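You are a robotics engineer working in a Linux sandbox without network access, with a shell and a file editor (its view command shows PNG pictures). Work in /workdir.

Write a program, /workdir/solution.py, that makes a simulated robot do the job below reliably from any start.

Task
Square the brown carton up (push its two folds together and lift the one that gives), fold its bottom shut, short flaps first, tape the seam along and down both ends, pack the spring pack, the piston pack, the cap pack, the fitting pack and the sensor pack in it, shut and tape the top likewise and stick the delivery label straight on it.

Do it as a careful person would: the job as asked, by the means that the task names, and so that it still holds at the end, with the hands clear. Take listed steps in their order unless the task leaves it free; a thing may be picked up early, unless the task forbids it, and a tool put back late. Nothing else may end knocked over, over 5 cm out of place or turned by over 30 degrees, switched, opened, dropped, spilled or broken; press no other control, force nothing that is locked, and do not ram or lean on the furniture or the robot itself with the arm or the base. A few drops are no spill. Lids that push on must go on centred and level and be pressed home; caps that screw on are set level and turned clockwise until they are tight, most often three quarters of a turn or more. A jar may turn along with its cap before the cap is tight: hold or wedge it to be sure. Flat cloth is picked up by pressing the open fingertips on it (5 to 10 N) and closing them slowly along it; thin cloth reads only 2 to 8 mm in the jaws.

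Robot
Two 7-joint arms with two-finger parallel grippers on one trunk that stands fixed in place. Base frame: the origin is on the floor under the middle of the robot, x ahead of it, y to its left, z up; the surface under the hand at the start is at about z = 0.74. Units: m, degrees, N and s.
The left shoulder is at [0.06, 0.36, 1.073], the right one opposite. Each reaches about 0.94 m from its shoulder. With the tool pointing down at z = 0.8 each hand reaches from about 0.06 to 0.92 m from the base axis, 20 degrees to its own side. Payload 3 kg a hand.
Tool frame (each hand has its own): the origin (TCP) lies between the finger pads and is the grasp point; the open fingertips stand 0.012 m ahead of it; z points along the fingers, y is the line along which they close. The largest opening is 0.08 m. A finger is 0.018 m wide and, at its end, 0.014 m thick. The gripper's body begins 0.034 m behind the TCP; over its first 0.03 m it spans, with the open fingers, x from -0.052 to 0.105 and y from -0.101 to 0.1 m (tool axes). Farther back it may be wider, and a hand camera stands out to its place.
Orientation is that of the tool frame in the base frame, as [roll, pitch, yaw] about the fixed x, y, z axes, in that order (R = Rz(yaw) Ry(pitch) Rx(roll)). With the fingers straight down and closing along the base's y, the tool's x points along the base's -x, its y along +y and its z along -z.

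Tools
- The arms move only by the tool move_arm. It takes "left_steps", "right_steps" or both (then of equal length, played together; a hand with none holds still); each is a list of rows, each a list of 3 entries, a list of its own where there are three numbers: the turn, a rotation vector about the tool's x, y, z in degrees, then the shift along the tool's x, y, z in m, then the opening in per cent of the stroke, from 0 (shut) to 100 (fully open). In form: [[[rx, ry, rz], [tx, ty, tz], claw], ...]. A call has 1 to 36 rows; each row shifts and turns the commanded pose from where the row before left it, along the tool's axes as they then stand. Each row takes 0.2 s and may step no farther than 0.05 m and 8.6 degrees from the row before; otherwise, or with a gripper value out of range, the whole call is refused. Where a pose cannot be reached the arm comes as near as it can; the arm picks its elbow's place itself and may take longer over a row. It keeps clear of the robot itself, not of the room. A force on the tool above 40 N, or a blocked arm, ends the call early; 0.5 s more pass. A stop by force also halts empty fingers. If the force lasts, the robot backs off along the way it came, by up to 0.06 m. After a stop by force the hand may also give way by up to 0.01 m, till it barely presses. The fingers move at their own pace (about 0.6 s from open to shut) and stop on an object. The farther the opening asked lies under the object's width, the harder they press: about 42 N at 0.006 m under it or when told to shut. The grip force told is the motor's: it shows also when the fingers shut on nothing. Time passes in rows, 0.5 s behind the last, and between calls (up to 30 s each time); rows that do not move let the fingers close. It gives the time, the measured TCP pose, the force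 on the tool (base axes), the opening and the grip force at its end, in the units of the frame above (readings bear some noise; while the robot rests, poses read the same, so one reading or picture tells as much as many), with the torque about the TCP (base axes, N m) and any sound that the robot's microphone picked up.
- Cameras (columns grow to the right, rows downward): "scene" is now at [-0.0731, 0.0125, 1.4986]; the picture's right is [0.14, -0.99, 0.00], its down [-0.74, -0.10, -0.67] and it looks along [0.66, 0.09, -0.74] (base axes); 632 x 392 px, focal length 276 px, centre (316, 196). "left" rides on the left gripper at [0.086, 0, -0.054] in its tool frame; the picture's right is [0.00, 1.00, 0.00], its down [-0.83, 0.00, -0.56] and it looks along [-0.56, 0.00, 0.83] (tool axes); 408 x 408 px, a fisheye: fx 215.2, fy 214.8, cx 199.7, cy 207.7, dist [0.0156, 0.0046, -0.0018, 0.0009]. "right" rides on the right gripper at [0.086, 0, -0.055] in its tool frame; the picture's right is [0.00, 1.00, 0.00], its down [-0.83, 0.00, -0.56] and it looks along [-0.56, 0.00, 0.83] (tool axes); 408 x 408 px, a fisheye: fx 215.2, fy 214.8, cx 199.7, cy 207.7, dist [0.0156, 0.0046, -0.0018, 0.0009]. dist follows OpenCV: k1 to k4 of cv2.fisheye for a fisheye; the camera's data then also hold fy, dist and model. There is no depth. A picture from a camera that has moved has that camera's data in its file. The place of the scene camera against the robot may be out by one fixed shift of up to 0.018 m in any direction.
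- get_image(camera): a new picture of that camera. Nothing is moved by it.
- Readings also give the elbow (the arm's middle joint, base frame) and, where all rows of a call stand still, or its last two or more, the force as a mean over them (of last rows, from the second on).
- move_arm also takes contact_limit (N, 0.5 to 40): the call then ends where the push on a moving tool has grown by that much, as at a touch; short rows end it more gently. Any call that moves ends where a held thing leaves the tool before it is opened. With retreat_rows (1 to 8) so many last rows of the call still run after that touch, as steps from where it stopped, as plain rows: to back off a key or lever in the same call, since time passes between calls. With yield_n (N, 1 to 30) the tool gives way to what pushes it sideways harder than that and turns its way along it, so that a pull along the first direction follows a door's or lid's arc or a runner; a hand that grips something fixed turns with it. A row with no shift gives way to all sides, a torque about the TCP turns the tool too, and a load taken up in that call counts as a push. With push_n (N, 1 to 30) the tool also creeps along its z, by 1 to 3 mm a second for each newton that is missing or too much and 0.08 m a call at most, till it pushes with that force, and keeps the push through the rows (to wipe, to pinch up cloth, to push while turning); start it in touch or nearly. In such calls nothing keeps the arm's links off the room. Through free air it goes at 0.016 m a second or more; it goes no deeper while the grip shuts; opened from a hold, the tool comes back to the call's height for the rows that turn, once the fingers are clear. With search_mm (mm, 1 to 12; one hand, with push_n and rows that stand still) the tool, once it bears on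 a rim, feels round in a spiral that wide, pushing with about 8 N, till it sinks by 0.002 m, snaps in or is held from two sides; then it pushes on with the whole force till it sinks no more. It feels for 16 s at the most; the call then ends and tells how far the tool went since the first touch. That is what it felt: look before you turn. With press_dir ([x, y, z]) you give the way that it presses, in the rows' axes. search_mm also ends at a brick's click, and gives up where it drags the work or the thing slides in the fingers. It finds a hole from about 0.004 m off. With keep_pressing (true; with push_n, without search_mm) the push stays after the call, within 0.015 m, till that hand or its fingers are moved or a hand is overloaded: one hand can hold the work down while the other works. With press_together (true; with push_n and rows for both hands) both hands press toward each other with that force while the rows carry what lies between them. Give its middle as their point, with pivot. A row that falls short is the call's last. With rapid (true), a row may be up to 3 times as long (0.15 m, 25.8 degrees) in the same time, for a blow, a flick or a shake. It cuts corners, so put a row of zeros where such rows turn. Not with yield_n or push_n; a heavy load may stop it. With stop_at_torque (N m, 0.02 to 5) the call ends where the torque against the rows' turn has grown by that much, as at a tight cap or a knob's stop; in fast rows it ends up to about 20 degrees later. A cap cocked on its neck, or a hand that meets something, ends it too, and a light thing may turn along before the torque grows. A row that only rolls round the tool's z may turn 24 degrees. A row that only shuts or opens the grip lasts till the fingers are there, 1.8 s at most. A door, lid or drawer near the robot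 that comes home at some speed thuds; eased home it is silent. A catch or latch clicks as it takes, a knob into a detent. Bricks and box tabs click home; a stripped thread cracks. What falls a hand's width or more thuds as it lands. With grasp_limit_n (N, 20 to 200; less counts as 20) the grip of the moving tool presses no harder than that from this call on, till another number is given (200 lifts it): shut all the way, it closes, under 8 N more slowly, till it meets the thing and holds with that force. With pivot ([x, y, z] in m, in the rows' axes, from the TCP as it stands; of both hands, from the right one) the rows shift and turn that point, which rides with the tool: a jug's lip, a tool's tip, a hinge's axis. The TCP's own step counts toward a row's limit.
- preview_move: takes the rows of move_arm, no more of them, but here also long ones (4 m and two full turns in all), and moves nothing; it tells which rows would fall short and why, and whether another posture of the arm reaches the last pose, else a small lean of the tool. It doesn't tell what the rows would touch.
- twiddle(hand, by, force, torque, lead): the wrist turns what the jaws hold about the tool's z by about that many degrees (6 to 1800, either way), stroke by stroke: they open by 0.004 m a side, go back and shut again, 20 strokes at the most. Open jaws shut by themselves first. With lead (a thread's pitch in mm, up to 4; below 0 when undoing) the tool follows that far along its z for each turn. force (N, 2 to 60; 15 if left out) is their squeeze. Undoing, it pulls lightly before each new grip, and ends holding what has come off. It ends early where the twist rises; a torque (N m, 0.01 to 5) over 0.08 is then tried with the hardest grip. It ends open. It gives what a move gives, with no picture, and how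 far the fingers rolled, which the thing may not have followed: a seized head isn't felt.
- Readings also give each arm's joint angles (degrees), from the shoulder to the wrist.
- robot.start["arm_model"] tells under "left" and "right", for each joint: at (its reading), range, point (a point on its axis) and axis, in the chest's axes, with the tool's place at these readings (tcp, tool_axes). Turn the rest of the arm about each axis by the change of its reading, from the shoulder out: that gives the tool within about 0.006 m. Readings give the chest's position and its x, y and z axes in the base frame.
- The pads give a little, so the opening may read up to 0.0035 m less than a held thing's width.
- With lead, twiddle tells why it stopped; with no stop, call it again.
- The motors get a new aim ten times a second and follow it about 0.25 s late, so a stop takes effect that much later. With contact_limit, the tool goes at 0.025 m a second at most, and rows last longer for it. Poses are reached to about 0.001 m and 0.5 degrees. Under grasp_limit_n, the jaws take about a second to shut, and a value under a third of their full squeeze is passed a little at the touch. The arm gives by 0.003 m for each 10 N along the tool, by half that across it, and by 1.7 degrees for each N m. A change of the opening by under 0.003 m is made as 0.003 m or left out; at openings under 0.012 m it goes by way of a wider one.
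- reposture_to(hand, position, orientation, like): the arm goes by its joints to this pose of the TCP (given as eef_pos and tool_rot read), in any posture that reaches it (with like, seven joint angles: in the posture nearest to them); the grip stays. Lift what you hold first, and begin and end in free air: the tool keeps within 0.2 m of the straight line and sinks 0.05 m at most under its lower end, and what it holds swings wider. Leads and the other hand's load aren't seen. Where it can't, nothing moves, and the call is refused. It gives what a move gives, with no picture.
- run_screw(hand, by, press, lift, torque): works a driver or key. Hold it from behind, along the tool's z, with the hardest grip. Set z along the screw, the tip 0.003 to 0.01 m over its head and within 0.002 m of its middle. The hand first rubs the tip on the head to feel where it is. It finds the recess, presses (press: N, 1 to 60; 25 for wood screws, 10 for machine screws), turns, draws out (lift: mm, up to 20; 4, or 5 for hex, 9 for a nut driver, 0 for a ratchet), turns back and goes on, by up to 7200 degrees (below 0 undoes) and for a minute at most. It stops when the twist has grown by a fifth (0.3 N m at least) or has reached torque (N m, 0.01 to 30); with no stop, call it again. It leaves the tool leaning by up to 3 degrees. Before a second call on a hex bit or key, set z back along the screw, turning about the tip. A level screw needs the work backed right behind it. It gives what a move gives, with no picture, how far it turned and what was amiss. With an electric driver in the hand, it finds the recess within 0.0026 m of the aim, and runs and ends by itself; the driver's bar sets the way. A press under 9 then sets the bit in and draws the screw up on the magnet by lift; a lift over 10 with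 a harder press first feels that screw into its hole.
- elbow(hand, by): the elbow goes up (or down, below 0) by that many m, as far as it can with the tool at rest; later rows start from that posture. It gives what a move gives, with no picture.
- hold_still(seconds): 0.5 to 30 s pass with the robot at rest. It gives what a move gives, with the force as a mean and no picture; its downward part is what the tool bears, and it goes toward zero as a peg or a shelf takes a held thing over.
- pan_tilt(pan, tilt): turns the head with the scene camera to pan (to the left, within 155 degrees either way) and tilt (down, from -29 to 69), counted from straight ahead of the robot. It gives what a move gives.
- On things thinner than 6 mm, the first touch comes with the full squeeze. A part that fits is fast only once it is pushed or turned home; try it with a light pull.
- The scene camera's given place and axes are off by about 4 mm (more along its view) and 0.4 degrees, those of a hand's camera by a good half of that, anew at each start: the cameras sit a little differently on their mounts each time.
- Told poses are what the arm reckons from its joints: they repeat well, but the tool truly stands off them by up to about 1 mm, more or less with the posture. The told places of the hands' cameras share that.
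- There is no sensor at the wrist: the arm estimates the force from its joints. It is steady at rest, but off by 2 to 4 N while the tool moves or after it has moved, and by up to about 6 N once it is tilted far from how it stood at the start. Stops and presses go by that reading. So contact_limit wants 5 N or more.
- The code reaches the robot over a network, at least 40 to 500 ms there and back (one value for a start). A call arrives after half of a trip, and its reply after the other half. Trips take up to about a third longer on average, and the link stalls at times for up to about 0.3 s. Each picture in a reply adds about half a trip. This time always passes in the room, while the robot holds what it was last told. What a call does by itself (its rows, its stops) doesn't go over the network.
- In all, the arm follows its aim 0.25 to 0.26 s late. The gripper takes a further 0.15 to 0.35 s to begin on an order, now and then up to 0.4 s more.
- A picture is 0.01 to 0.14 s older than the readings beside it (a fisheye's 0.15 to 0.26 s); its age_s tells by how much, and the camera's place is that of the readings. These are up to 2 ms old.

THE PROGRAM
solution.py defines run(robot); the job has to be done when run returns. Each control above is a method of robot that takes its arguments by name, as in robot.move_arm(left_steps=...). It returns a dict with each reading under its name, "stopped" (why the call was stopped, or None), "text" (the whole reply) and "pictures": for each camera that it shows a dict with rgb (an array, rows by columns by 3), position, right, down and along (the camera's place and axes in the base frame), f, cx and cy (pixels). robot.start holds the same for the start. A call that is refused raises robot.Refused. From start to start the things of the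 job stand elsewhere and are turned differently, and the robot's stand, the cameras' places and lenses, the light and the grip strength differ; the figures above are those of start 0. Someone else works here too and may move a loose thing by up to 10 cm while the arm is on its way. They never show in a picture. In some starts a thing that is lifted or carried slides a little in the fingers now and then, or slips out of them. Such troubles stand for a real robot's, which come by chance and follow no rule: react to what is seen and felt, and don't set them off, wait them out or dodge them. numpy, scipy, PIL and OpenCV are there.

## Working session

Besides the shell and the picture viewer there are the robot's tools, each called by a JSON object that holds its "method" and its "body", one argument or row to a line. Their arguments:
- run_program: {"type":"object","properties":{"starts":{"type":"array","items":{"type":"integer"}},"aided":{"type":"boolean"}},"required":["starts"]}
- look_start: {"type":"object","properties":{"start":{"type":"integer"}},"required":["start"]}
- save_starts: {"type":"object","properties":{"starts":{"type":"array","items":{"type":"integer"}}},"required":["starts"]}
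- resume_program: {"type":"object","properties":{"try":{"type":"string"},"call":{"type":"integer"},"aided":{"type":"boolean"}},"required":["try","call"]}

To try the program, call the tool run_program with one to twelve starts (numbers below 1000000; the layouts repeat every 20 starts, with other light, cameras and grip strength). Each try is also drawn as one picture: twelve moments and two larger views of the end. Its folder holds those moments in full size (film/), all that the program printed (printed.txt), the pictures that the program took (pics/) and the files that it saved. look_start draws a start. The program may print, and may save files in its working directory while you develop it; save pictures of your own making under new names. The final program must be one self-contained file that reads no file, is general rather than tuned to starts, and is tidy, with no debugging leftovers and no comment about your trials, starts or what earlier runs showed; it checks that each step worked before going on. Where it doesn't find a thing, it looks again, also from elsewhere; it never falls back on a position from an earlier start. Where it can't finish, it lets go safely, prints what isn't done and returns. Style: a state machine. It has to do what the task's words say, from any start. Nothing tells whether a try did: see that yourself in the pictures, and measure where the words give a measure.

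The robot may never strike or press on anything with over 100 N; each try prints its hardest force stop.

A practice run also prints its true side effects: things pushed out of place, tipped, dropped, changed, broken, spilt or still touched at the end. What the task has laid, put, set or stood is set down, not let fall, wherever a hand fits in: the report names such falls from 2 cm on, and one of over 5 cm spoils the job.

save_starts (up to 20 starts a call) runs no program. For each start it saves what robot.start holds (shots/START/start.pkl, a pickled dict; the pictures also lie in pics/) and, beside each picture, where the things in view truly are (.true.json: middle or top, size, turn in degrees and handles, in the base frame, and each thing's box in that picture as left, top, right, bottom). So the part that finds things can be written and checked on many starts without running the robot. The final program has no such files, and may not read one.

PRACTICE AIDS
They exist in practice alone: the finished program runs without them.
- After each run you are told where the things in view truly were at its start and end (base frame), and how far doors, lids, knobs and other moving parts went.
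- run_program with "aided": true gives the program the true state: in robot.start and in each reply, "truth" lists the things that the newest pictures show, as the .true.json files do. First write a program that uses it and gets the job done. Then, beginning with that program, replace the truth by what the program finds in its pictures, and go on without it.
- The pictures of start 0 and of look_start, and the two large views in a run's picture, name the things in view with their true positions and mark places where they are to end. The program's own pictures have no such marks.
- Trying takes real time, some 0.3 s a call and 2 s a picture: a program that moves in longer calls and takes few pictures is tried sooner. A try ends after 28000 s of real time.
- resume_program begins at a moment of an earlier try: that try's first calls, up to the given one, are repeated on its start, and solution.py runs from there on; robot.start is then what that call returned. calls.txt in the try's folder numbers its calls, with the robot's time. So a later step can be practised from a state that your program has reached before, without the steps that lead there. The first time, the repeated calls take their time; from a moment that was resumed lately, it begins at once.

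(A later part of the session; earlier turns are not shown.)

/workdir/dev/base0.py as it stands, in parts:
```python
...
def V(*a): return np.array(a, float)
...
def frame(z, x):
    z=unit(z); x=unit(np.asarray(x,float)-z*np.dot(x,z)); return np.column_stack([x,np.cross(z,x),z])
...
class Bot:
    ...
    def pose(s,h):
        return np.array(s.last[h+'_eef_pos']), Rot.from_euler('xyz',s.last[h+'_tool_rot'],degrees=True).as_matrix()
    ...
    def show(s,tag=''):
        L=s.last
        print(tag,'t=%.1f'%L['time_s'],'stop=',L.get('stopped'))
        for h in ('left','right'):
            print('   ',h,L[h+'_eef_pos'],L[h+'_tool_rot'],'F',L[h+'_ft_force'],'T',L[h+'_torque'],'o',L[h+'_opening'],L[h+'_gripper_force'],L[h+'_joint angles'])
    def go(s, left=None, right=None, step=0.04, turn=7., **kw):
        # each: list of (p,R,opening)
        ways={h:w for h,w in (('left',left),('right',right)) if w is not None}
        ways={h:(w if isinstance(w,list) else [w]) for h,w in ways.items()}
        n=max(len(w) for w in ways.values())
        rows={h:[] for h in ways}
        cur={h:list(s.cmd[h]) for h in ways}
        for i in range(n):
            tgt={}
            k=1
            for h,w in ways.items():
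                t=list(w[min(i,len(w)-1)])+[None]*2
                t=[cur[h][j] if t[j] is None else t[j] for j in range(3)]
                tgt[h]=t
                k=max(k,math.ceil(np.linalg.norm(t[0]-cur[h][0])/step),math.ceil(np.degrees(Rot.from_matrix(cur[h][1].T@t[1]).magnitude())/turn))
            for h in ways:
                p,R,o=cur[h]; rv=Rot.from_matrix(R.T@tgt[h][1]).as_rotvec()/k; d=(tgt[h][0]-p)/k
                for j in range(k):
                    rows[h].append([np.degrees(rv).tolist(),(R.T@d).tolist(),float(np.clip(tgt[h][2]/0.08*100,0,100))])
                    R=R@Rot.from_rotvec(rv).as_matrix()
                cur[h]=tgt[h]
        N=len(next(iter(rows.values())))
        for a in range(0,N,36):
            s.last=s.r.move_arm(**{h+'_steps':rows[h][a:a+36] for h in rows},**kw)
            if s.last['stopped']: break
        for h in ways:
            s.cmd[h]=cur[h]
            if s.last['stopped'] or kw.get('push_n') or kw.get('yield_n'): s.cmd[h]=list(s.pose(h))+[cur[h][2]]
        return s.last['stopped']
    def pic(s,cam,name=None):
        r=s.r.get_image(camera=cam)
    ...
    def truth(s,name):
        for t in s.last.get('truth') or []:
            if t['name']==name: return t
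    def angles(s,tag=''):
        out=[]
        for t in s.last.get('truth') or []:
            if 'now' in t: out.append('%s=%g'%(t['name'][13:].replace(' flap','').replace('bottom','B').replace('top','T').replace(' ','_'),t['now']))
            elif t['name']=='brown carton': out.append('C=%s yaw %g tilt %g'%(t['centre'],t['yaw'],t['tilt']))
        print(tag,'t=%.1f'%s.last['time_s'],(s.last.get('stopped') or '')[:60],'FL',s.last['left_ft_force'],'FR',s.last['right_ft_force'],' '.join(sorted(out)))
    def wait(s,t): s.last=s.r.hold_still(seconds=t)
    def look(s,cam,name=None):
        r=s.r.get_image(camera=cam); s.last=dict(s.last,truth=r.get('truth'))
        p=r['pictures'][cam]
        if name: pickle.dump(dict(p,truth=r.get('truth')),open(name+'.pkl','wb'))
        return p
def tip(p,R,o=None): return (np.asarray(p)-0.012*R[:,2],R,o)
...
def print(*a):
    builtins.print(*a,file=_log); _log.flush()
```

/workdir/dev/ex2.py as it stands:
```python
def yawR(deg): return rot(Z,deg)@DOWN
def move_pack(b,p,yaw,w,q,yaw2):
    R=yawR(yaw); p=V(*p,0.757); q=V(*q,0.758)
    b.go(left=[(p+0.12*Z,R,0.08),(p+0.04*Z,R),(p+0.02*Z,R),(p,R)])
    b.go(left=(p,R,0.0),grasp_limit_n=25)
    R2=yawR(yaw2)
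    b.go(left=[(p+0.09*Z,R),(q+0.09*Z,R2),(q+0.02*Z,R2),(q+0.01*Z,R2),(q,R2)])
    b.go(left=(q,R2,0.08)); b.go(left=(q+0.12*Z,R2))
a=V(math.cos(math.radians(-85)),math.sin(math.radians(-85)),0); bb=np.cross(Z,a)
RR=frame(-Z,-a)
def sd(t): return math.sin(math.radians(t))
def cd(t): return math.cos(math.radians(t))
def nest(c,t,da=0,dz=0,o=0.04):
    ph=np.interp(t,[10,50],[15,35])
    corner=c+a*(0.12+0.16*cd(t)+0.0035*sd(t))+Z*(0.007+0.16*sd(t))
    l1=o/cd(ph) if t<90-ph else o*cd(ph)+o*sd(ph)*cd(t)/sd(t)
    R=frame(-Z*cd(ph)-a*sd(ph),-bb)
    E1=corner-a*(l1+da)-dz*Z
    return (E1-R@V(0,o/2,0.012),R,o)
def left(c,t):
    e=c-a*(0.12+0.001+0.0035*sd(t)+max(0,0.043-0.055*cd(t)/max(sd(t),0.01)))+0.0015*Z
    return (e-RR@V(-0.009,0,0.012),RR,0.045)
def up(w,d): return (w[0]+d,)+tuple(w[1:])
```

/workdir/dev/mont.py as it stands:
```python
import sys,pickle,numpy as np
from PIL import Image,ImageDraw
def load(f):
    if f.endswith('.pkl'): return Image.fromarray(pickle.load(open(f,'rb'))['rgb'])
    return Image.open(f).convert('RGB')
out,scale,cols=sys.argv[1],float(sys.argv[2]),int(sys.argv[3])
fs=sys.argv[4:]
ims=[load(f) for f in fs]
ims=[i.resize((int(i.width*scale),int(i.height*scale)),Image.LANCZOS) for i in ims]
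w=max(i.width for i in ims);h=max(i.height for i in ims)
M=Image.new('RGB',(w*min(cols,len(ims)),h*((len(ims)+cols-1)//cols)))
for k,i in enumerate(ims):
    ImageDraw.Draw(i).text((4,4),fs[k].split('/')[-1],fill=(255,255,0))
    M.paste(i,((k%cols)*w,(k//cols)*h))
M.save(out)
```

View /workdir/runs/008_start13/film.png

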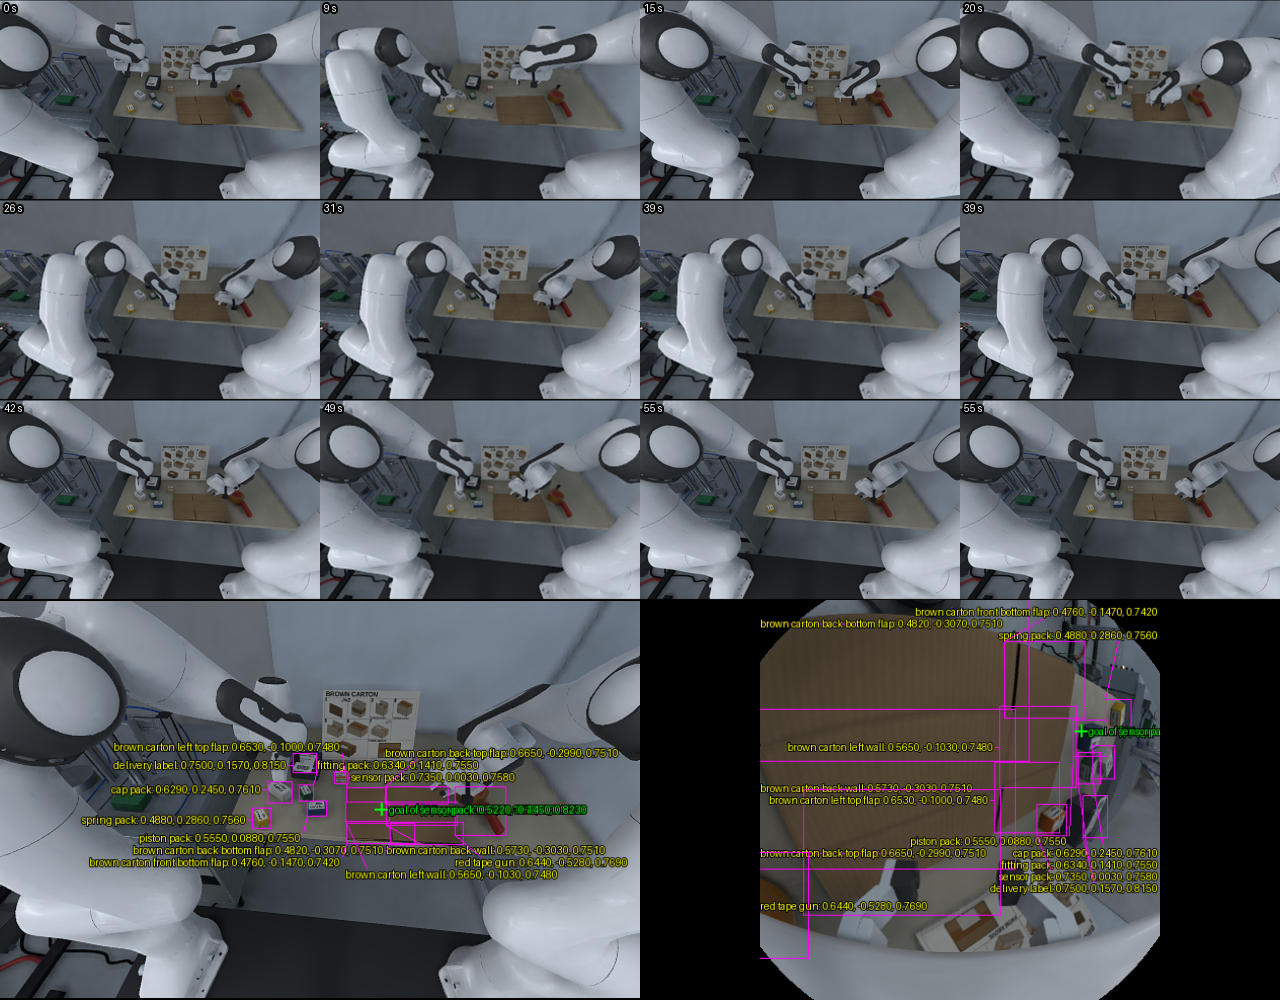

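```bash
cd /workdir/dev && python3 - <<'EOF'
s=open('base0.py').read()
s=s.replace("""        return s.last['stopped']
""","""        if s.last['stopped'] and not ('contact_limit' in kw or soft):
            s.show('STOP'); s.angles('STOP'); s.look('scene','sstop'); raise SystemExit(s.last['stopped'])
        return s.last['stopped']
    def grip(s,h,o,**kw):
        s.cmd[h][2]=o
        for i in range(3):
            s.last=s.r.move_arm(**{h+'_steps':[[[0,0,0],[0,0,0],o/0.08*100]]*3},**kw)
            w=s.last[h+'_opening']
            if abs(w-o)<0.002 or s.last[h+'_gripper_force']>12: break
        print('grip',h,i,w,s.last[h+'_gripper_force'])
        return w
""").replace("step=0.04, turn=7., **kw","step=0.04, turn=7., soft=False, **kw")
s=s.replace("raise SystemExit(","raise RuntimeError(")
s=s.replace("""            if 'now' in t: out.append(""","""            if 'now' in t and (abs(t['now'])<0.5 or t['name'].endswith('back wall')): pass
            elif 'now' in t: out.append(""")
open('base0.py','w').write(s)
s=open('ex2.py').read()
s=s.replace("b.go(left=(p,R,0.0),grasp_limit_n=25)","b.grip('left',0,grasp_limit_n=25)").replace("b.go(left=(q,R2,0.08));","b.grip('left',0.08);")
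open('ex2.py','w').write(s)
EOF
cat base0.py ex2.py ex3.py > ../solution.py
```

```text
(no output)
```

{"method": "run_program", "body": {
  "starts": [13],
  "aided": true
}}

```text
start 13: the program crashed; ended at 43 s after 29 calls; force stops 1, the hardest at 43 N; side effects: sp carton left is still touched; sp carton right is still touched; sp carton back is still touched; picture: runs/009_start13/film.png
truly, at the start (base frame, m): brown carton middle [0.536, -0.172, 0.742], turned -85.0 degrees; spring pack middle [0.488, 0.286, 0.756], turned 34.0 degrees; brown carton inside top [0.492, -0.176, 0.823], turned -85.0 degrees; piston pack middle [0.543, 0.091, 0.755], turned 63.0 degrees; cap pack middle [0.629, 0.245, 0.761], turned 54.0 degrees; fitting pack middle [0.634, 0.141, 0.755], turned 30.0 degrees; sensor pack middle [0.735, 0.003, 0.758], turned -82.0 degrees; delivery label middle [0.75, 0.157, 0.815], turned -95.0 degrees; brown carton left wall middle [0.532, -0.132, 0.748], turned to 2.0 degrees (shut 90.0, open 0.0); brown carton left bottom flap middle [0.445, -0.141, 0.748], turned to 0.0 degrees (shut 90.0, open 0.0); brown carton front bottom flap middle [0.445, -0.181, 0.742], turned to 0.0 degrees (shut 90.0, open 0.0); brown carton left top flap middle [0.62, -0.124, 0.748], turned to 0.0 degrees (shut 90.0, open 0.0); brown carton back wall middle [0.552, -0.331, 0.751], turned to 178.0 degrees (shut 90.0, open 0.0); brown carton back bottom flap middle [0.461, -0.34, 0.751], turned to 0.0 degrees (shut 90.0, open 0.0); brown carton front top flap middle [0.627, -0.163, 0.742], turned to 0.0 degrees (shut 90.0, open 0.0); label feeder middle [0.775, 0.155, 0.777], turned -95.0 degrees
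truly, at the end (base frame, m): brown carton middle [0.56, -0.064, 0.793], turned -85.0 degrees; spring pack middle [0.488, 0.286, 0.756], turned 34.0 degrees; brown carton inside top [0.512, -0.034, 0.867], turned -85.0 degrees; piston pack middle [0.58, 0.36, 0.755], turned 0.0 degrees; cap pack middle [0.629, 0.245, 0.761], turned 54.0 degrees; fitting pack middle [0.634, 0.141, 0.755], turned 30.0 degrees; sensor pack middle [0.735, 0.003, 0.758], turned -82.0 degrees; delivery label middle [0.75, 0.157, 0.815], turned -95.0 degrees; brown carton back wall middle [0.573, -0.204, 0.869], turned to 177.9 degrees (shut 90.0, open 0.0); brown carton left wall middle [0.556, -0.025, 0.782], turned to 2.1 degrees (shut 90.0, open 0.0); brown carton right bottom flap middle [0.49, -0.252, 0.88], turned to -0.0 degrees (shut 90.0, open 0.0); brown carton back top flap middle [0.664, -0.196, 0.869], turned to 0.0 degrees (shut 90.0, open 0.0); brown carton back bottom flap middle [0.482, -0.213, 0.869], turned to 0.0 degrees (shut 90.0, open 0.0); brown carton left top flap middle [0.643, -0.017, 0.782], turned to 0.0 degrees (shut 90.0, open 0.0); brown carton left bottom flap middle [0.469, -0.034, 0.782], turned to 0.0 degrees (shut 90.0, open 0.0); brown carton front top flap middle [0.651, -0.056, 0.793], turned to 0.1 degrees (shut 90.0, open 0.0)
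truly, parts that move: brown carton left wall turns from 90 (shut) to 0 (open) degrees: 2 at the start, 2 to 2.1 on the way, 2.1 at the end; brown carton left bottom flap turns from 90 (shut) to 0 (open) degrees: 0 at the start, 0 to 0 on the way, 0 at the end; brown carton front bottom flap turns from 90 (shut) to 0 (open) degrees: 0 at the start, 0 to 0 on the way, 0 at the end; brown carton left top flap turns from 90 (shut) to 0 (open) degrees: 0 at the start, 0 to 0 on the way, 0 at the end; brown carton back wall turns from 90 (shut) to 0 (open) degrees: 178 at the start, 177.9 to 178 on the way, 177.9 at the end; brown carton back bottom flap turns from 90 (shut) to 0 (open) degrees: 0 at the start, 0 to 0 on the way, 0 at the end; brown carton front top flap turns from 90 (shut) to 0 (open) degrees: 0 at the start, 0 to 0.1 on the way, 0.1 at the end; brown carton back top flap turns from 90 (shut) to 0 (open) degrees: 0 at the start, 0 to 0 on the way, 0 at the end
Traceback (most recent call last):
  File "solution.py", line 139, in run
    b.go(right=[nest(c,t,np.interp(t,[14,50],[0.01,0.002]),np.interp(t,[50,80],[0,0.004])) for t in ts],left=[left(c,t) for t in ts]); b.angles('lift %d'%t1)
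    ~~~~^^^^^^^^^^^^^^^^^^^^^^^^^^^^^^^^^^^^^^^^^^^^^^^^^^^^^^^^^^^^^^^^^^^^^^^^^^^^^^^^^^^^^^^^^^^^^^^^^^^^^^^^^^^^^^^^^^^^^^^^^^^^^
  File "solution.py", line 61, in go
    s.show('STOP'); s.angles('STOP'); s.look('scene','sstop'); raise RuntimeError(s.last['stopped'])
                                                               ^^^^^^^^^^^^^^^^^^^^^^^^^^^^^^^^^^^^^
RuntimeError: stopped in row 5 (right hand): the force on the tool passed its limit at 43 N (the readings are from after the stop); the commanded pose is now the measured one
```

```bash
cd /workdir; R=$(./last); python3 dev/mont.py v/a.png 1.2 2 $R/s*.pkl; cat $R/log.txt | cut -c1-200 | tail -32
```

```text
grip left 0 0.0499 22.4
grip left 0 0.0797 0.1
pressed t=18.6  FL [1.8, 1.1, -0.3] FR [-1.3, -3.0, 9.1] C=[0.538, -0.172, 0.742] yaw -84 tilt 0 left_wall=2
drag t=20.4  FL [1.7, 1.1, -0.3] FR [0.1, -6.3, 9.4] C=[0.564, -0.132, 0.742] yaw -84 tilt 0 left_wall=2
[ 0.564 -0.132  0.74 ]
down t=25.1  FL [1.1, 0.8, 0.7] FR [0.9, -0.7, 2.5] C=[0.564, -0.132, 0.742] yaw -84 tilt 0 left_wall=2
squeeze 2 0 t=25.9  FL [1.7, 3.3, 0.8] FR [0.4, -2.7, 0.2] C=[0.564, -0.129, 0.742] yaw -84 tilt 0 left_wall=2
squeeze 2 0.004 t=26.8  FL [1.5, 5.3, 0.5] FR [1.1, -7.8, 0.0] C=[0.564, -0.128, 0.742] yaw -84 tilt 0 left_wall=2
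squeeze 4 0.006 t=27.6  FL [0.5, 7.2, 0.9] FR [1.4, -7.7, 0.0] C=[0.564, -0.127, 0.743] yaw -85 tilt 1 left_wall=2
squeeze 6 0.008 t=28.4  FL [1.0, 9.3, 1.1] FR [1.5, -10.8, -1.1] C=[0.564, -0.126, 0.744] yaw -85 tilt 1 left_wall=2
squeeze 7 0.01 t=29.2  FL [0.6, 11.9, 1.1] FR [2.1, -12.9, 0.0] C=[0.564, -0.125, 0.745] yaw -85 tilt 2 left_wall=2
squeeze 8 0.012 t=30.6  FL [0.0, 14.7, 2.3] FR [1.7, -14.8, -0.1] C=[0.564, -0.124, 0.746] yaw -85 tilt 2 left_wall=2
squeeze 10 0.012 t=31.4  FL [-0.2, 15.0, 2.5] FR [2.7, -14.0, -1.5] C=[0.564, -0.124, 0.748] yaw -85 tilt 3 left_wall=2
squeeze 14 0.012 t=32.2  FL [-0.6, 16.1, 2.7] FR [2.2, -15.2, -2.0] C=[0.564, -0.124, 0.751] yaw -85 tilt 4 left_wall=2
lift 30 t=34.6  FL [2.2, 0.9, 0.1] FR [0.6, -0.2, -0.7] C=[0.563, -0.128, 0.767] yaw -85 tilt 12 left_wall=2
lift 50 t=37.3  FL [-2.6, 14.3, 3.2] FR [2.6, -20.6, 4.5] C=[0.563, -0.116, 0.78] yaw -85 tilt 18 left_wall=2
lift 70 t=39.9  FL [-0.6, 15.4, 0.8] FR [2.4, -20.2, 9.3] C=[0.561, -0.088, 0.79] yaw -85 tilt 24 left_wall=2.1
lift 80 t=41.6  FL [-1.5, 22.6, 3.5] FR [3.7, -29.2, 12.7] C=[0.56, -0.074, 0.792] yaw -85 tilt 25 left_wall=2.1
STOP t=43.2 stop= stopped in row 5 (right hand): the force on the tool passed its limit at 43 N (the readings are from after the stop); the commanded pose is now the measured one
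    left [0.55, 0.0547, 0.7528] [179.9, -0.9, 95.5] F [0.7, 2.3, 0.0] T [-0.03, 0.33, -0.29] o 0.0448 0.0 [9.9, 39.8, 20.3, 116.9, -29.5, 28.7, -32.2]
    right [0.58, -0.2679, 0.9119] [146.1, 0.5, -175.2] F [1.7, -0.9, -0.4] T [-0.16, 0.09, 0.37] o 0.0515 0.4 [-16.5, 13.5, 18.9, 129.2, 41.7, 47.7, -34.4]
STOP t=43.2 stopped in row 5 (right hand): the force on the tool passed  FL [0.7, 2.3, 0.0] FR [1.7, -0.9, -0.4] C=[0.56, -0.064, 0.792] yaw -85 tilt 25 left_wall=2.1
```

```bash
cd /workdir
cd dev && cat >> ex2.py <<'EOF'
RO=frame(-Z,a)
def nest(c,t,da=0,dz=0):
    # right hand upright, camera outward; dz = how far the fingertip is below the top face
    corner=c+a*(0.12+0.16*cd(t)+0.0035*sd(t))+Z*(0.007+0.16*sd(t))
    ex=max(0,-dz*cd(t)/sd(t)) if t>90 else 0
    return (corner+a*(ex-da)-dz*Z-RO@V(-0.009,0,0.012),RO,0.045)
EOF
cat > ex3.py <<'EOF'
def run(robot):
    b=Bot(robot); t0=time.time()
    move_pack(b,(0.543,0.091),63,0.05,(0.58,0.36),0)
    c=V(0.536,-0.172,0.74)
    b.go(left=tip(c-a*0.25+0.2*Z,RR,0.045),right=tip(c+a*0.08+0.1*Z,yawR(5),0.07)); b.look('scene')
    b.go(right=tip(c+a*0.08+0.018*Z,yawR(5))); b.go(right=tip(c+a*0.08+0.0*Z,yawR(5)),step=0.003,contact_limit=6)
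    p=b.pose('right')[0]-0.004*Z
    b.go(right=(p,None)); b.angles('pressed'); 
    b.go(right=(p-0.04*a+0.03*bb,None),step=0.01); b.angles('drag')
    b.go(right=(p-0.04*a+0.03*bb+0.1*Z,None))
    t=b.truth('brown carton'); c=V(*t['centre'][:2],0.74); print(c)
    b.go(left=up(left(c,2),0.12*Z-0.005*a),right=up(nest(c,2,-0.006,0.009),0.1*Z))
    b.go(left=up(left(c,2),-0.005*a),right=nest(c,2,-0.006,0.009),step=0.02); b.angles('down')
    for t,d in ((2,0.0),(2,0.008),(3,0.012),(4,0.015),(5,0.016),(6,0.016),(8,0.016),(14,0.014)):
        b.go(right=nest(c,t,d,0.009),left=left(c,2)); b.angles('squeeze %g %g'%(t,d))
    for t0_,t1 in ((14,30),(30,50),(50,70),(70,80),(80,90)):
        ts=np.arange(t0_+2,t1+1,2)
        b.go(right=[nest(c,t,np.interp(t,[14,50],[0.012,0.002]),np.interp(t,[50,80],[0.009,0.03])) for t in ts],left=[left(c,t) for t in ts]); b.angles('lift %d'%t1)
    b.look('scene','s1'); b.show()
    b.go(right=nest(c,90,0,0.065),step=0.004,contact_limit=6); b.angles('seat'); b.show()
    dz=c[2]+0.167-(b.pose('right')[0][2]-0.012); print('dz',dz)
    b.go(right=nest(c,90,0,dz+0.002)); b.angles('seated')
    b.go(left=up(left(c,90),-0.03*a)); b.angles('left off')
    b.go(left=up(left(c,90),-0.15*a+0.2*Z)); b.angles('left away')
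    b.look('scene','s2')
    print('real',time.time()-t0)
EOF
cat base0.py ex2.py ex3.py > ../solution.py
```

```text
(no output)
```

{"method": "run_program", "body": {
  "starts": [13],
  "aided": true
}}

```text
start 13: the program ran to its end; ended at 49 s after 33 calls; force stops 0; side effects: sp carton right is still touched; picture: runs/010_start13/film.png
truly, at the start (base frame, m): brown carton middle [0.536, -0.172, 0.742], turned -85.0 degrees; spring pack middle [0.488, 0.286, 0.756], turned 34.0 degrees; brown carton inside top [0.492, -0.176, 0.823], turned -85.0 degrees; piston pack middle [0.543, 0.091, 0.755], turned 63.0 degrees; cap pack middle [0.629, 0.245, 0.761], turned 54.0 degrees; fitting pack middle [0.634, 0.141, 0.755], turned 30.0 degrees; sensor pack middle [0.735, 0.003, 0.758], turned -82.0 degrees; delivery label middle [0.75, 0.157, 0.815], turned -95.0 degrees; brown carton left wall middle [0.532, -0.132, 0.748], turned to 2.0 degrees (shut 90.0, open 0.0); brown carton left bottom flap middle [0.445, -0.141, 0.748], turned to 0.0 degrees (shut 90.0, open 0.0); brown carton front bottom flap middle [0.445, -0.181, 0.742], turned to 0.0 degrees (shut 90.0, open 0.0); brown carton left top flap middle [0.62, -0.124, 0.748], turned to 0.0 degrees (shut 90.0, open 0.0); brown carton back wall middle [0.552, -0.331, 0.751], turned to 178.0 degrees (shut 90.0, open 0.0); brown carton back bottom flap middle [0.461, -0.34, 0.751], turned to 0.0 degrees (shut 90.0, open 0.0); brown carton front top flap middle [0.627, -0.163, 0.742], turned to 0.0 degrees (shut 90.0, open 0.0); label feeder middle [0.775, 0.155, 0.777], turned -95.0 degrees
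truly, at the end (base frame, m): brown carton middle [0.562, -0.123, 0.742], turned -85.0 degrees; spring pack middle [0.488, 0.286, 0.756], turned 34.0 degrees; brown carton inside top [0.518, -0.127, 0.823], turned -85.0 degrees; piston pack middle [0.58, 0.36, 0.755], turned 0.0 degrees; cap pack middle [0.629, 0.245, 0.761], turned 54.0 degrees; fitting pack middle [0.634, 0.141, 0.755], turned 30.0 degrees; sensor pack middle [0.735, 0.003, 0.758], turned -82.0 degrees; delivery label middle [0.75, 0.157, 0.815], turned -95.0 degrees; brown carton right wall middle [0.574, -0.251, 0.823], turned to 85.1 degrees (shut 90.0, open 0.0); brown carton right bottom flap middle [0.487, -0.259, 0.823], turned to -0.0 degrees (shut 90.0, open 0.0); brown carton right top flap middle [0.661, -0.243, 0.823], turned to -0.0 degrees (shut 90.0, open 0.0); brown carton back wall middle [0.564, -0.137, 0.905], turned to 94.9 degrees (shut 90.0, open 0.0); brown carton back bottom flap middle [0.473, -0.145, 0.905], turned to 0.0 degrees (shut 90.0, open 0.0); brown carton back top flap middle [0.655, -0.128, 0.905], turned to 0.0 degrees (shut 90.0, open 0.0); brown carton front bottom flap middle [0.471, -0.132, 0.742], turned to 0.1 degrees (shut 90.0, open 0.0); brown carton front top flap middle [0.653, -0.115, 0.742], turned to 0.1 degrees (shut 90.0, open 0.0)
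truly, parts that move: brown carton left wall turns from 90 (shut) to 0 (open) degrees: 2 at the start, 2 to 85.1 on the way, 85.1 at the end; brown carton left bottom flap turns from 90 (shut) to 0 (open) degrees: 0 at the start, 0 to 0 on the way, 0 at the end; brown carton front bottom flap turns from 90 (shut) to 0 (open) degrees: 0 at the start, 0 to 0.1 on the way, 0.1 at the end; brown carton left top flap turns from 90 (shut) to 0 (open) degrees: 0 at the start, 0 to 0 on the way, 0 at the end; brown carton back wall turns from 90 (shut) to 0 (open) degrees: 178 at the start, 94.9 to 178 on the way, 94.9 at the end; brown carton back bottom flap turns from 90 (shut) to 0 (open) degrees: 0 at the start, 0 to 0 on the way, 0 at the end; brown carton front top flap turns from 90 (shut) to 0 (open) degrees: 0 at the start, 0 to 0.1 on the way, 0.1 at the end; brown carton back top flap turns from 90 (shut) to 0 (open) degrees: 0 at the start, 0 to 0 on the way, 0 at the end
```

```bash
cd /workdir; R=$(./last); python3 dev/mont.py v/a.png 1.2 2 $R/s*.pkl; cat $R/log.txt | cut -c1-200 | tail -32; tail -3 $R/calls.txt
```

```text
grip left 0 0.0499 22.4
grip left 0 0.0797 0.1
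pressed t=18.6  FL [1.2, 1.6, -0.6] FR [-1.8, -3.1, 9.9] C=[0.537, -0.172, 0.742] yaw -85 tilt 0 left_wall=2
drag t=20.4  FL [1.4, 1.9, -0.6] FR [1.7, -6.2, 9.8] C=[0.562, -0.139, 0.742] yaw -84 tilt 0 left_wall=2
[ 0.562 -0.138  0.74 ]
down t=26.6  FL [0.3, 0.7, -0.2] FR [0.8, -1.3, 0.7] C=[0.562, -0.138, 0.742] yaw -84 tilt 0 left_wall=2
squeeze 2 0 t=27.4  FL [1.1, 1.1, -0.2] FR [1.0, -1.5, -0.2] C=[0.562, -0.138, 0.742] yaw -84 tilt 0 left_wall=2
squeeze 2 0.008 t=28.2  FL [-0.2, 8.4, 2.2] FR [2.3, -9.1, -0.8] C=[0.562, -0.133, 0.742] yaw -85 tilt 0 left_wall=2
squeeze 3 0.012 t=29.1  FL [0.1, 12.2, 2.7] FR [2.9, -12.9, 1.2] C=[0.562, -0.131, 0.743] yaw -85 tilt 0 left_wall=2
squeeze 4 0.015 t=29.9  FL [-1.3, 16.0, 4.5] FR [2.2, -17.5, 0.2] C=[0.562, -0.13, 0.743] yaw -85 tilt 1 left_wall=2.4
squeeze 5 0.016 t=30.7  FL [-1.6, 16.7, 4.5] FR [2.5, -17.0, 0.4] C=[0.562, -0.129, 0.742] yaw -85 tilt 0 left_wall=5.2
squeeze 6 0.016 t=31.5  FL [-1.7, 17.1, 4.4] FR [2.8, -16.7, -0.8] C=[0.562, -0.129, 0.742] yaw -85 tilt 0 left_wall=6.2
squeeze 8 0.016 t=32.3  FL [-1.1, 16.7, 3.9] FR [1.7, -16.9, -2.0] C=[0.562, -0.129, 0.742] yaw -85 tilt 0 left_wall=8.4
squeeze 14 0.014 t=33.1  FL [-0.3, 15.3, 2.9] FR [0.3, -11.4, 1.0] C=[0.562, -0.13, 0.742] yaw -85 tilt 0 left_wall=14.3
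lift 30 t=35.4  FL [1.8, 6.6, 1.1] FR [1.4, -6.7, 0.8] C=[0.562, -0.133, 0.742] yaw -84 tilt 0 left_wall=30.2
lift 50 t=38.0  FL [2.1, 3.7, 0.0] FR [0.7, -4.9, 0.1] C=[0.562, -0.135, 0.742] yaw -84 tilt 0 left_wall=48.9
lift 70 t=40.6  FL [-0.1, 7.0, 7.9] FR [0.7, -10.1, 5.7] C=[0.562, -0.124, 0.742] yaw -84 tilt 0 left_wall=63.6
lift 80 t=42.2  FL [-1.6, 10.2, 10.6] FR [0.0, -10.3, 8.5] C=[0.562, -0.124, 0.742] yaw -84 tilt 0 left_wall=74.2
lift 90 t=43.9  FL [-3.0, 13.4, 9.3] FR [-2.5, -9.5, 16.8] C=[0.562, -0.124, 0.742] yaw -84 tilt 0 left_wall=84.6
 t=43.9 stop= None
    left [0.5476, 0.042, 0.7582] [179.6, 2.0, 95.2] F [-3.0, 13.4, 9.3] T [-1.1, -0.07, -0.19] o 0.0448 0.1 [9.2, 39.7, 21.6, 117.6, -28.3, 26.2, -33.1]
    right [0.5746, -0.2707, 0.8968] [179.8, 0.2, -84.8] F [-2.5, -9.5, 16.8] T [0.08, 0.61, 0.35] o 0.0454 1.3 [-7.7, 12.0, 17.2, 132.6, -5.6, 36.2, -81.6]
seat t=45.1 stopped in row 2 (right hand): the force on the tool changed FL [-0.8, 4.0, 2.4] FR [2.7, -3.8, 3.7] C=[0.562, -0.123, 0.742] yaw -84 tilt 0 left_wall=83.9 right_wall=83.9
 t=45.1 stop= stopped in row 2 (right hand): the force on the tool changed by as much as was asked; the commanded pose now lies on the row's line, as far along as the tool got
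    left [0.548, 0.0432, 0.7585] [179.6, 2.5, 95.3] F [-0.8, 4.0, 2.4] T [-0.28, 0.2, -0.22] o 0.0448 0.1 [8.8, 39.6, 21.8, 117.9, -28.2, 25.6, -33.3]
    right [0.5749, -0.272, 0.8963] [179.5, 0.3, -84.7] F [2.7, -3.8, 3.7] T [-0.08, 0.33, 0.26] o 0.0448 0.1 [-7.8, 12.1, 17.2, 132.4, -5.3, 36.6, -82.0]
dz 0.022700000000000053
seated t=45.9  FL [-1.1, 5.3, 2.7] FR [0.3, -5.0, 6.9] C=[0.562, -0.123, 0.742] yaw -85 tilt 0 left_wall=84.7 right_wall=84.7
left off t=46.9  FL [2.0, 1.2, -0.7] FR [-0.7, -3.5, 8.1] C=[0.562, -0.123, 0.742] yaw -85 tilt 0 left_wall=85.1 right_wall=85.1
left away t=48.7  FL [1.9, -0.2, -0.4] FR [0.3, -2.5, 5.3] C=[0.562, -0.123, 0.742] yaw -85 tilt 0 left_wall=85 right_wall=85
real 94.56488680839539
31 46.9 s move_arm
32 48.7 s move_arm
33 48.9 s get_image
```

View /workdir/v/a.png

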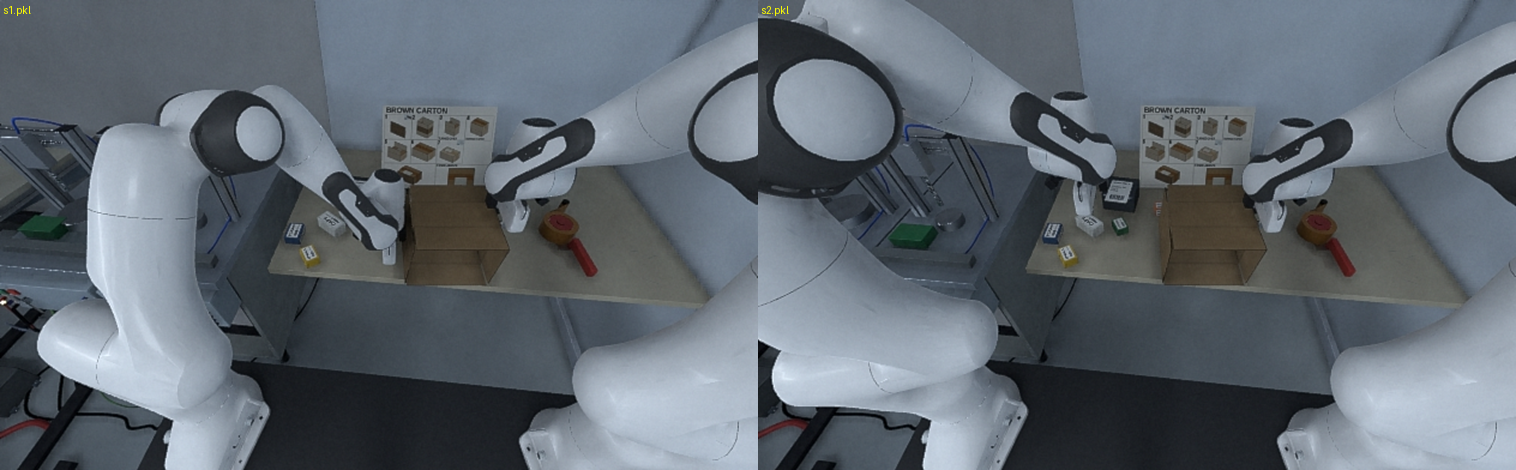

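```bash
cd /workdir/dev && cat >> ex2.py <<'EOF'
def flap_pt(h,e0,e1,phi,r,R,gap=0.0,o=0.0,half=0.009):
    d=e0*cd(phi)+e1*sd(phi); n=e0*sd(phi)-e1*cd(phi)
    hy=o/2+0.014
    pts=np.array([[sx*0.009,sy*hy,0.012] for sx in (-1,1) for sy in (-1,1)])@R.T
    return (h+r*d+n*(0.00175+gap-(pts@n).min())-d*((R[:,2]*0.012)@d),R,o)
EOF
cat > ex3.py <<'EOF'
def run(robot):
    b=Bot(robot); t0=time.time()
    c=V(0.562,-0.123,0.74)
    h=c+a*0.014+Z*0.165-bb*0.0505-a*0.04
    def R(phi): 
        e=np.interp(phi,[0,90,130],[60,15,0]); return frame(bb*cd(e)-Z*sd(e),Z)
    f=lambda phi,gap=0,r=0.055: flap_pt(h,-bb,-Z,phi,r,R(phi),gap)
    b.go(left=f(0,0.06)); b.go(left=f(0,0.01)); b.show(); b.look('scene')
    cur=0
    for tgt in (45,0,90,0,110,20,130,20):
        ts=np.linspace(cur,tgt,int(abs(tgt-cur)/9)+2)[1:]
        b.go(left=[f(t) for t in ts]); b.angles('flap %d'%tgt); cur=tgt
        if tgt<30: b.wait(3); b.angles('   wait')
    b.look('scene','s0')
    RL=frame(-Z,-a)
    top=lambda t,dz=0: tip(c+a*(0.16*cd(t)-0.06)+Z*(0.007+0.16*sd(t)-dz),RL,0.06)
    b.go(left=[up(f(0),0.08*Z),top(85,-0.08),top(85,-0.01)])
    b.go(left=top(85,0.01),step=0.003,contact_limit=5); b.show()
    dz=0.74+0.007+0.16*sd(85)-(b.pose('left')[0][2]-0.012)+0.003; print(dz)
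    b.go(left=top(85,dz)); b.angles('press')
    p=b.pose('right')[0]; b.go(right=[(p+0.03*a,None),(p+0.15*a+0.1*Z,None)]); b.angles('right off')
    for t0_,t1 in ((85,110),(110,130),(130,150),(150,160)):
        b.go(left=[top(t,dz*(1 if t<120 else 0.5)) for t in np.linspace(t0_,t1,6)[1:]]); b.angles('bend %d'%t1)
    b.look('scene','s1')
    for t0_,t1 in ((160,150),(150,130),(130,110),(110,90)):
        b.go(left=[top(t,-0.006) for t in np.linspace(t0_,t1,6)[1:]]); b.angles('back %d'%t1)
    b.look('scene','s2')
    b.go(left=top(90,-0.05)); b.angles('off'); b.wait(5); b.angles('wait')
    print('real',time.time()-t0)
EOF
cat base0.py ex2.py ex3.py > ../solution.py
```

```text
(no output)
```

{"method": "resume_program", "body": {
  "try": "runs/010_start13",
  "call": 33,
  "aided": true
}}

```text
start 13: the program ran to its end; ended at 116 s after 32 calls; force stops 0; side effects: none; picture: runs/011_start13/film.png
truly, at the start (base frame, m): brown carton middle [0.536, -0.172, 0.742], turned -85.0 degrees; spring pack middle [0.488, 0.286, 0.756], turned 34.0 degrees; brown carton inside top [0.492, -0.176, 0.823], turned -85.0 degrees; piston pack middle [0.543, 0.091, 0.755], turned 63.0 degrees; cap pack middle [0.629, 0.245, 0.761], turned 54.0 degrees; fitting pack middle [0.634, 0.141, 0.755], turned 30.0 degrees; sensor pack middle [0.735, 0.003, 0.758], turned -82.0 degrees; delivery label middle [0.75, 0.157, 0.815], turned -95.0 degrees; brown carton left wall middle [0.532, -0.132, 0.748], turned to 2.0 degrees (shut 90.0, open 0.0); brown carton left bottom flap middle [0.445, -0.141, 0.748], turned to 0.0 degrees (shut 90.0, open 0.0); brown carton front bottom flap middle [0.445, -0.181, 0.742], turned to 0.0 degrees (shut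 90.0, open 0.0); brown carton left top flap middle [0.62, -0.124, 0.748], turned to 0.0 degrees (shut 90.0, open 0.0); brown carton back wall middle [0.552, -0.331, 0.751], turned to 178.0 degrees (shut 90.0, open 0.0); brown carton back bottom flap middle [0.461, -0.34, 0.751], turned to 0.0 degrees (shut 90.0, open 0.0); brown carton front top flap middle [0.627, -0.163, 0.742], turned to 0.0 degrees (shut 90.0, open 0.0); label feeder middle [0.775, 0.155, 0.777], turned -95.0 degrees
truly, at the end (base frame, m): brown carton middle [0.662, -0.052, 0.743], turned -96.0 degrees; spring pack middle [0.488, 0.286, 0.756], turned 34.0 degrees; brown carton inside top [0.621, -0.047, 0.826], turned -96.0 degrees; piston pack middle [0.58, 0.36, 0.755], turned 0.0 degrees; cap pack middle [0.629, 0.245, 0.761], turned 54.0 degrees; fitting pack middle [0.634, 0.141, 0.755], turned 30.0 degrees; sensor pack middle [0.822, 0.01, 0.758], turned -96.0 degrees; delivery label middle [0.75, 0.157, 0.815], turned -95.0 degrees; brown carton back bottom flap middle [0.573, -0.121, 0.867], turned to 32.9 degrees (shut 90.0, open 0.0); brown carton back wall middle [0.658, -0.13, 0.887], turned to 119.3 degrees (shut 90.0, open 0.0); brown carton left bottom flap middle [0.587, 0.039, 0.818], turned to 1.4 degrees (shut 90.0, open 0.0); brown carton right bottom flap middle [0.56, -0.211, 0.812], turned to -14.5 degrees (shut 90.0, open 0.0); red tape gun middle [0.644, -0.528, 0.769], turned 5.0 degrees; brown carton front bottom flap middle [0.572, -0.042, 0.747], turned to 1.1 degrees (shut 90.0, open 0.0); brown carton right wall middle [0.647, -0.212, 0.814], turned to 60.7 degrees (shut 90.0, open 0.0); brown carton left wall middle [0.674, 0.03, 0.816], turned to 60.7 degrees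 (shut 90.0, open 0.0)
truly, parts that move: brown carton left wall turns from 90 (shut) to 0 (open) degrees: 2 at the start, 2 to 85.1 on the way, 60.7 at the end; brown carton left bottom flap turns from 90 (shut) to 0 (open) degrees: 0 at the start, 0 to 1.4 on the way, 1.4 at the end; brown carton front bottom flap turns from 90 (shut) to 0 (open) degrees: 0 at the start, 0 to 1.2 on the way, 1.1 at the end; brown carton left top flap turns from 90 (shut) to 0 (open) degrees: 0 at the start, 0 to 0 on the way, 0 at the end; brown carton back wall turns from 90 (shut) to 0 (open) degrees: 178 at the start, 94.9 to 178 on the way, 119.3 at the end; brown carton back bottom flap turns from 90 (shut) to 0 (open) degrees: 0 at the start, 0 to 72.2 on the way, 32.9 at the end; brown carton front top flap turns from 90 (shut) to 0 (open) degrees: 0 at the start, 0 to 1.6 on the way, 1.6 at the end; brown carton back top flap turns from 90 (shut) to 0 (open) degrees: 0 at the start, 0 to 0 on the way, 0 at the end
```

```bash
cd /workdir; R=$(./last); python3 dev/mont.py v/a.png 1 3 $R/s*.pkl; cat $R/log.txt | cut -c1-200 | tail -42; tail -3 $R/calls.txt
```

```text
 t=53.2 stop= None
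    left [0.4559, -0.0739, 0.9282] [177.1, -26.9, 16.6] F [0.9, -0.2, -0.2] T [0.11, 0.17, -0.1] o 0.0 16.8 [7.4, 20.7, 45.6, 123.6, -60.8, 44.4, -68.3]
    right [0.5745, -0.2692, 0.8972] [-179.8, 0.1, -85.0] F [0.6, -2.3, 7.3] T [-0.11, 0.23, 0.15] o 0.0451 0.5 [-7.4, 11.8, 17.2, 132.9, -5.8, 35.8, -80.9]
flap 45 t=55.2  FL [-1.5, 1.4, 15.4] FR [-1.8, -4.5, 7.5] C=[0.563, -0.123, 0.742] yaw -85 tilt 0 back_B=48.1 front_B=0.7 left_wall=84.6 right_B=-2.4 right_wall=84.6
flap 0 t=57.1  FL [1.3, 0.6, -0.1] FR [-1.4, -4.2, 5.6] C=[0.564, -0.122, 0.742] yaw -85 tilt 0 back_B=22.2 front_B=0.7 left_wall=84.6 right_B=-1.5 right_wall=84.6
   wait t=60.8  FL [2.0, 0.0, 0.1] FR [-2.0, -3.4, 6.9] C=[0.564, -0.122, 0.742] yaw -85 tilt 0 back_B=22.2 front_B=0.7 left_wall=84.6 right_B=-1.5 right_wall=84.6
flap 90 t=63.6  FL [-5.8, 3.5, 11.1] FR [4.7, -4.8, 4.5] C=[0.578, -0.12, 0.742] yaw -91 tilt 0 back_B=72.2 front_B=0.8 left_B=1.4 left_wall=84.6 right_B=-8 right_wall=84.6
flap 0 t=66.4  FL [1.7, 0.2, -0.2] FR [0.8, -1.6, 0.0] C=[0.575, -0.099, 0.742] yaw -90 tilt 0 back_B=35.1 front_B=0.8 left_B=1.4 left_wall=77.5 right_B=-5.6 right_wall=77.5
   wait t=70.0  FL [1.7, 0.1, -0.2] FR [0.7, -1.2, 0.0] C=[0.575, -0.098, 0.742] yaw -90 tilt 0 back_B=35 front_B=0.8 left_B=1.4 left_wall=77.3 right_B=-5.7 right_wall=77.3
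flap 110 t=73.2  FL [-2.9, 1.6, 6.4] FR [0.6, 0.4, 0.1] C=[0.624, -0.057, 0.747] yaw -96 tilt 3 back_B=49.4 front_B=1.2 left_B=1.4 left_wall=60.4 right_B=-26.2 right_wall=60.4
flap 20 t=76.1  FL [0.3, 1.3, 0.0] FR [0.5, -0.5, 0.0] C=[0.627, -0.059, 0.743] yaw -95 tilt 1 back_B=33 front_B=1.1 left_B=1.4 left_wall=61.8 right_B=-14 right_wall=61.8
   wait t=79.7  FL [0.2, 1.2, -0.1] FR [0.5, -0.8, -0.1] C=[0.627, -0.059, 0.743] yaw -95 tilt 1 back_B=32.9 front_B=1.1 left_B=1.4 left_wall=61.7 right_B=-14 right_wall=61.7
flap 130 t=82.9  FL [1.4, 1.3, -0.6] FR [1.0, 0.2, 0.1] C=[0.662, -0.052, 0.743] yaw -96 tilt 2 back_B=32.9 front_B=1.1 left_B=1.4 left_wall=60.7 right_B=-14.5 right_wall=60.7
flap 20 t=86.1  FL [0.1, 0.8, -0.4] FR [2.1, 0.4, -0.2] C=[0.662, -0.052, 0.743] yaw -96 tilt 2 back_B=32.9 front_B=1.1 left_B=1.4 left_wall=60.7 right_B=-14.5 right_wall=60.7
   wait t=89.8  FL [0.0, 0.3, -0.4] FR [1.8, 0.4, -0.2] C=[0.662, -0.052, 0.743] yaw -96 tilt 2 back_B=32.9 front_B=1.1 left_B=1.4 left_wall=60.7 right_B=-14.5 right_wall=60.7
 t=93.3 stop= None
    left [0.4681, -0.0697, 0.9625] [177.0, -28.7, 16.8] F [2.0, 0.4, -0.3] T [0.18, 0.09, -0.05] o 0.0602 0.0 [9.4, 15.6, 42.8, 123.3, -55.6, 44.4, -73.1]
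    right [0.574, -0.2687, 0.8941] [-179.6, 0.0, -85.0] F [1.3, 0.2, -0.2] T [-0.2, 0.17, 0.06] o 0.0451 0.1 [-7.3, 12.0, 17.1, 133.2, -6.2, 35.0, -80.5]
-0.04110884830532069
press t=94.2  FL [0.2, 0.3, -0.9] FR [1.0, -0.2, 0.1] C=[0.662, -0.052, 0.743] yaw -96 tilt 2 back_B=32.9 front_B=1.1 left_B=1.4 left_wall=60.7 right_B=-14.5
right off t=95.8  FL [1.7, -0.1, -1.2] FR [1.2, 0.2, -0.5] C=[0.662, -0.052, 0.743] yaw -96 tilt 2 back_B=32.9 front_B=1.1 left_B=1.4 left_wall=60.7 right_B=-14.5
bend 110 t=97.4  FL [1.7, -1.8, 0.0] FR [1.1, -0.5, -0.1] C=[0.662, -0.052, 0.743] yaw -96 tilt 2 back_B=32.9 front_B=1.1 left_B=1.4 left_wall=60.7 right_B=-14.5
bend 130 t=99.0  FL [1.2, 0.6, 0.0] FR [1.1, -0.4, -0.2] C=[0.662, -0.052, 0.743] yaw -96 tilt 2 back_B=32.9 front_B=1.1 left_B=1.4 left_wall=60.7 right_B=-14.5
bend 150 t=100.6  FL [0.9, 0.5, 0.0] FR [0.9, -0.4, -0.6] C=[0.662, -0.052, 0.743] yaw -96 tilt 2 back_B=32.9 front_B=1.1 left_B=1.4 left_wall=60.7 right_B=-14.5
bend 160 t=102.2  FL [1.9, 0.8, 1.2] FR [0.4, -0.5, 0.0] C=[0.662, -0.052, 0.743] yaw -96 tilt 2 back_B=32.9 front_B=1.1 front_T=1.6 left_B=1.4 left_wall=60.7
back 150 t=104.1  FL [1.7, 0.8, 0.3] FR [0.2, -0.3, -0.7] C=[0.662, -0.052, 0.743] yaw -96 tilt 2 back_B=32.9 front_B=1.1 front_T=1.6 left_B=1.4 left_wall=60.7
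back 130 t=105.7  FL [0.7, 0.7, 0.9] FR [0.8, -0.2, 0.5] C=[0.662, -0.052, 0.743] yaw -96 tilt 2 back_B=32.9 front_B=1.1 left_B=1.4 left_wall=60.7 right_B=-14.5
back 110 t=107.3  FL [0.2, 0.3, -0.3] FR [1.0, -0.3, 0.6] C=[0.662, -0.052, 0.743] yaw -96 tilt 2 back_B=32.9 front_B=1.1 left_B=1.4 left_wall=60.7 right_B=-14.5
back 90 t=108.9  FL [1.6, 1.6, 0.1] FR [1.0, -0.2, 0.4] C=[0.662, -0.052, 0.743] yaw -96 tilt 2 back_B=32.9 front_B=1.1 left_B=1.4 left_wall=60.7 right_B=-14.5
off t=110.3  FL [1.0, 0.3, 0.0] FR [1.9, -1.2, 2.0] C=[0.662, -0.052, 0.743] yaw -96 tilt 2 back_B=32.9 front_B=1.1 left_B=1.4 left_wall=60.7 right_B=-14.5
wait t=115.9  FL [1.3, 0.5, 0.8] FR [2.3, -1.1, 1.5] C=[0.662, -0.052, 0.743] yaw -96 tilt 2 back_B=32.9 front_B=1.1 left_B=1.4 left_wall=60.7 right_B=-14.5
real 110.5219783782959
63 109.0 s get_image
64 110.3 s move_arm
65 115.9 s hold_still
```

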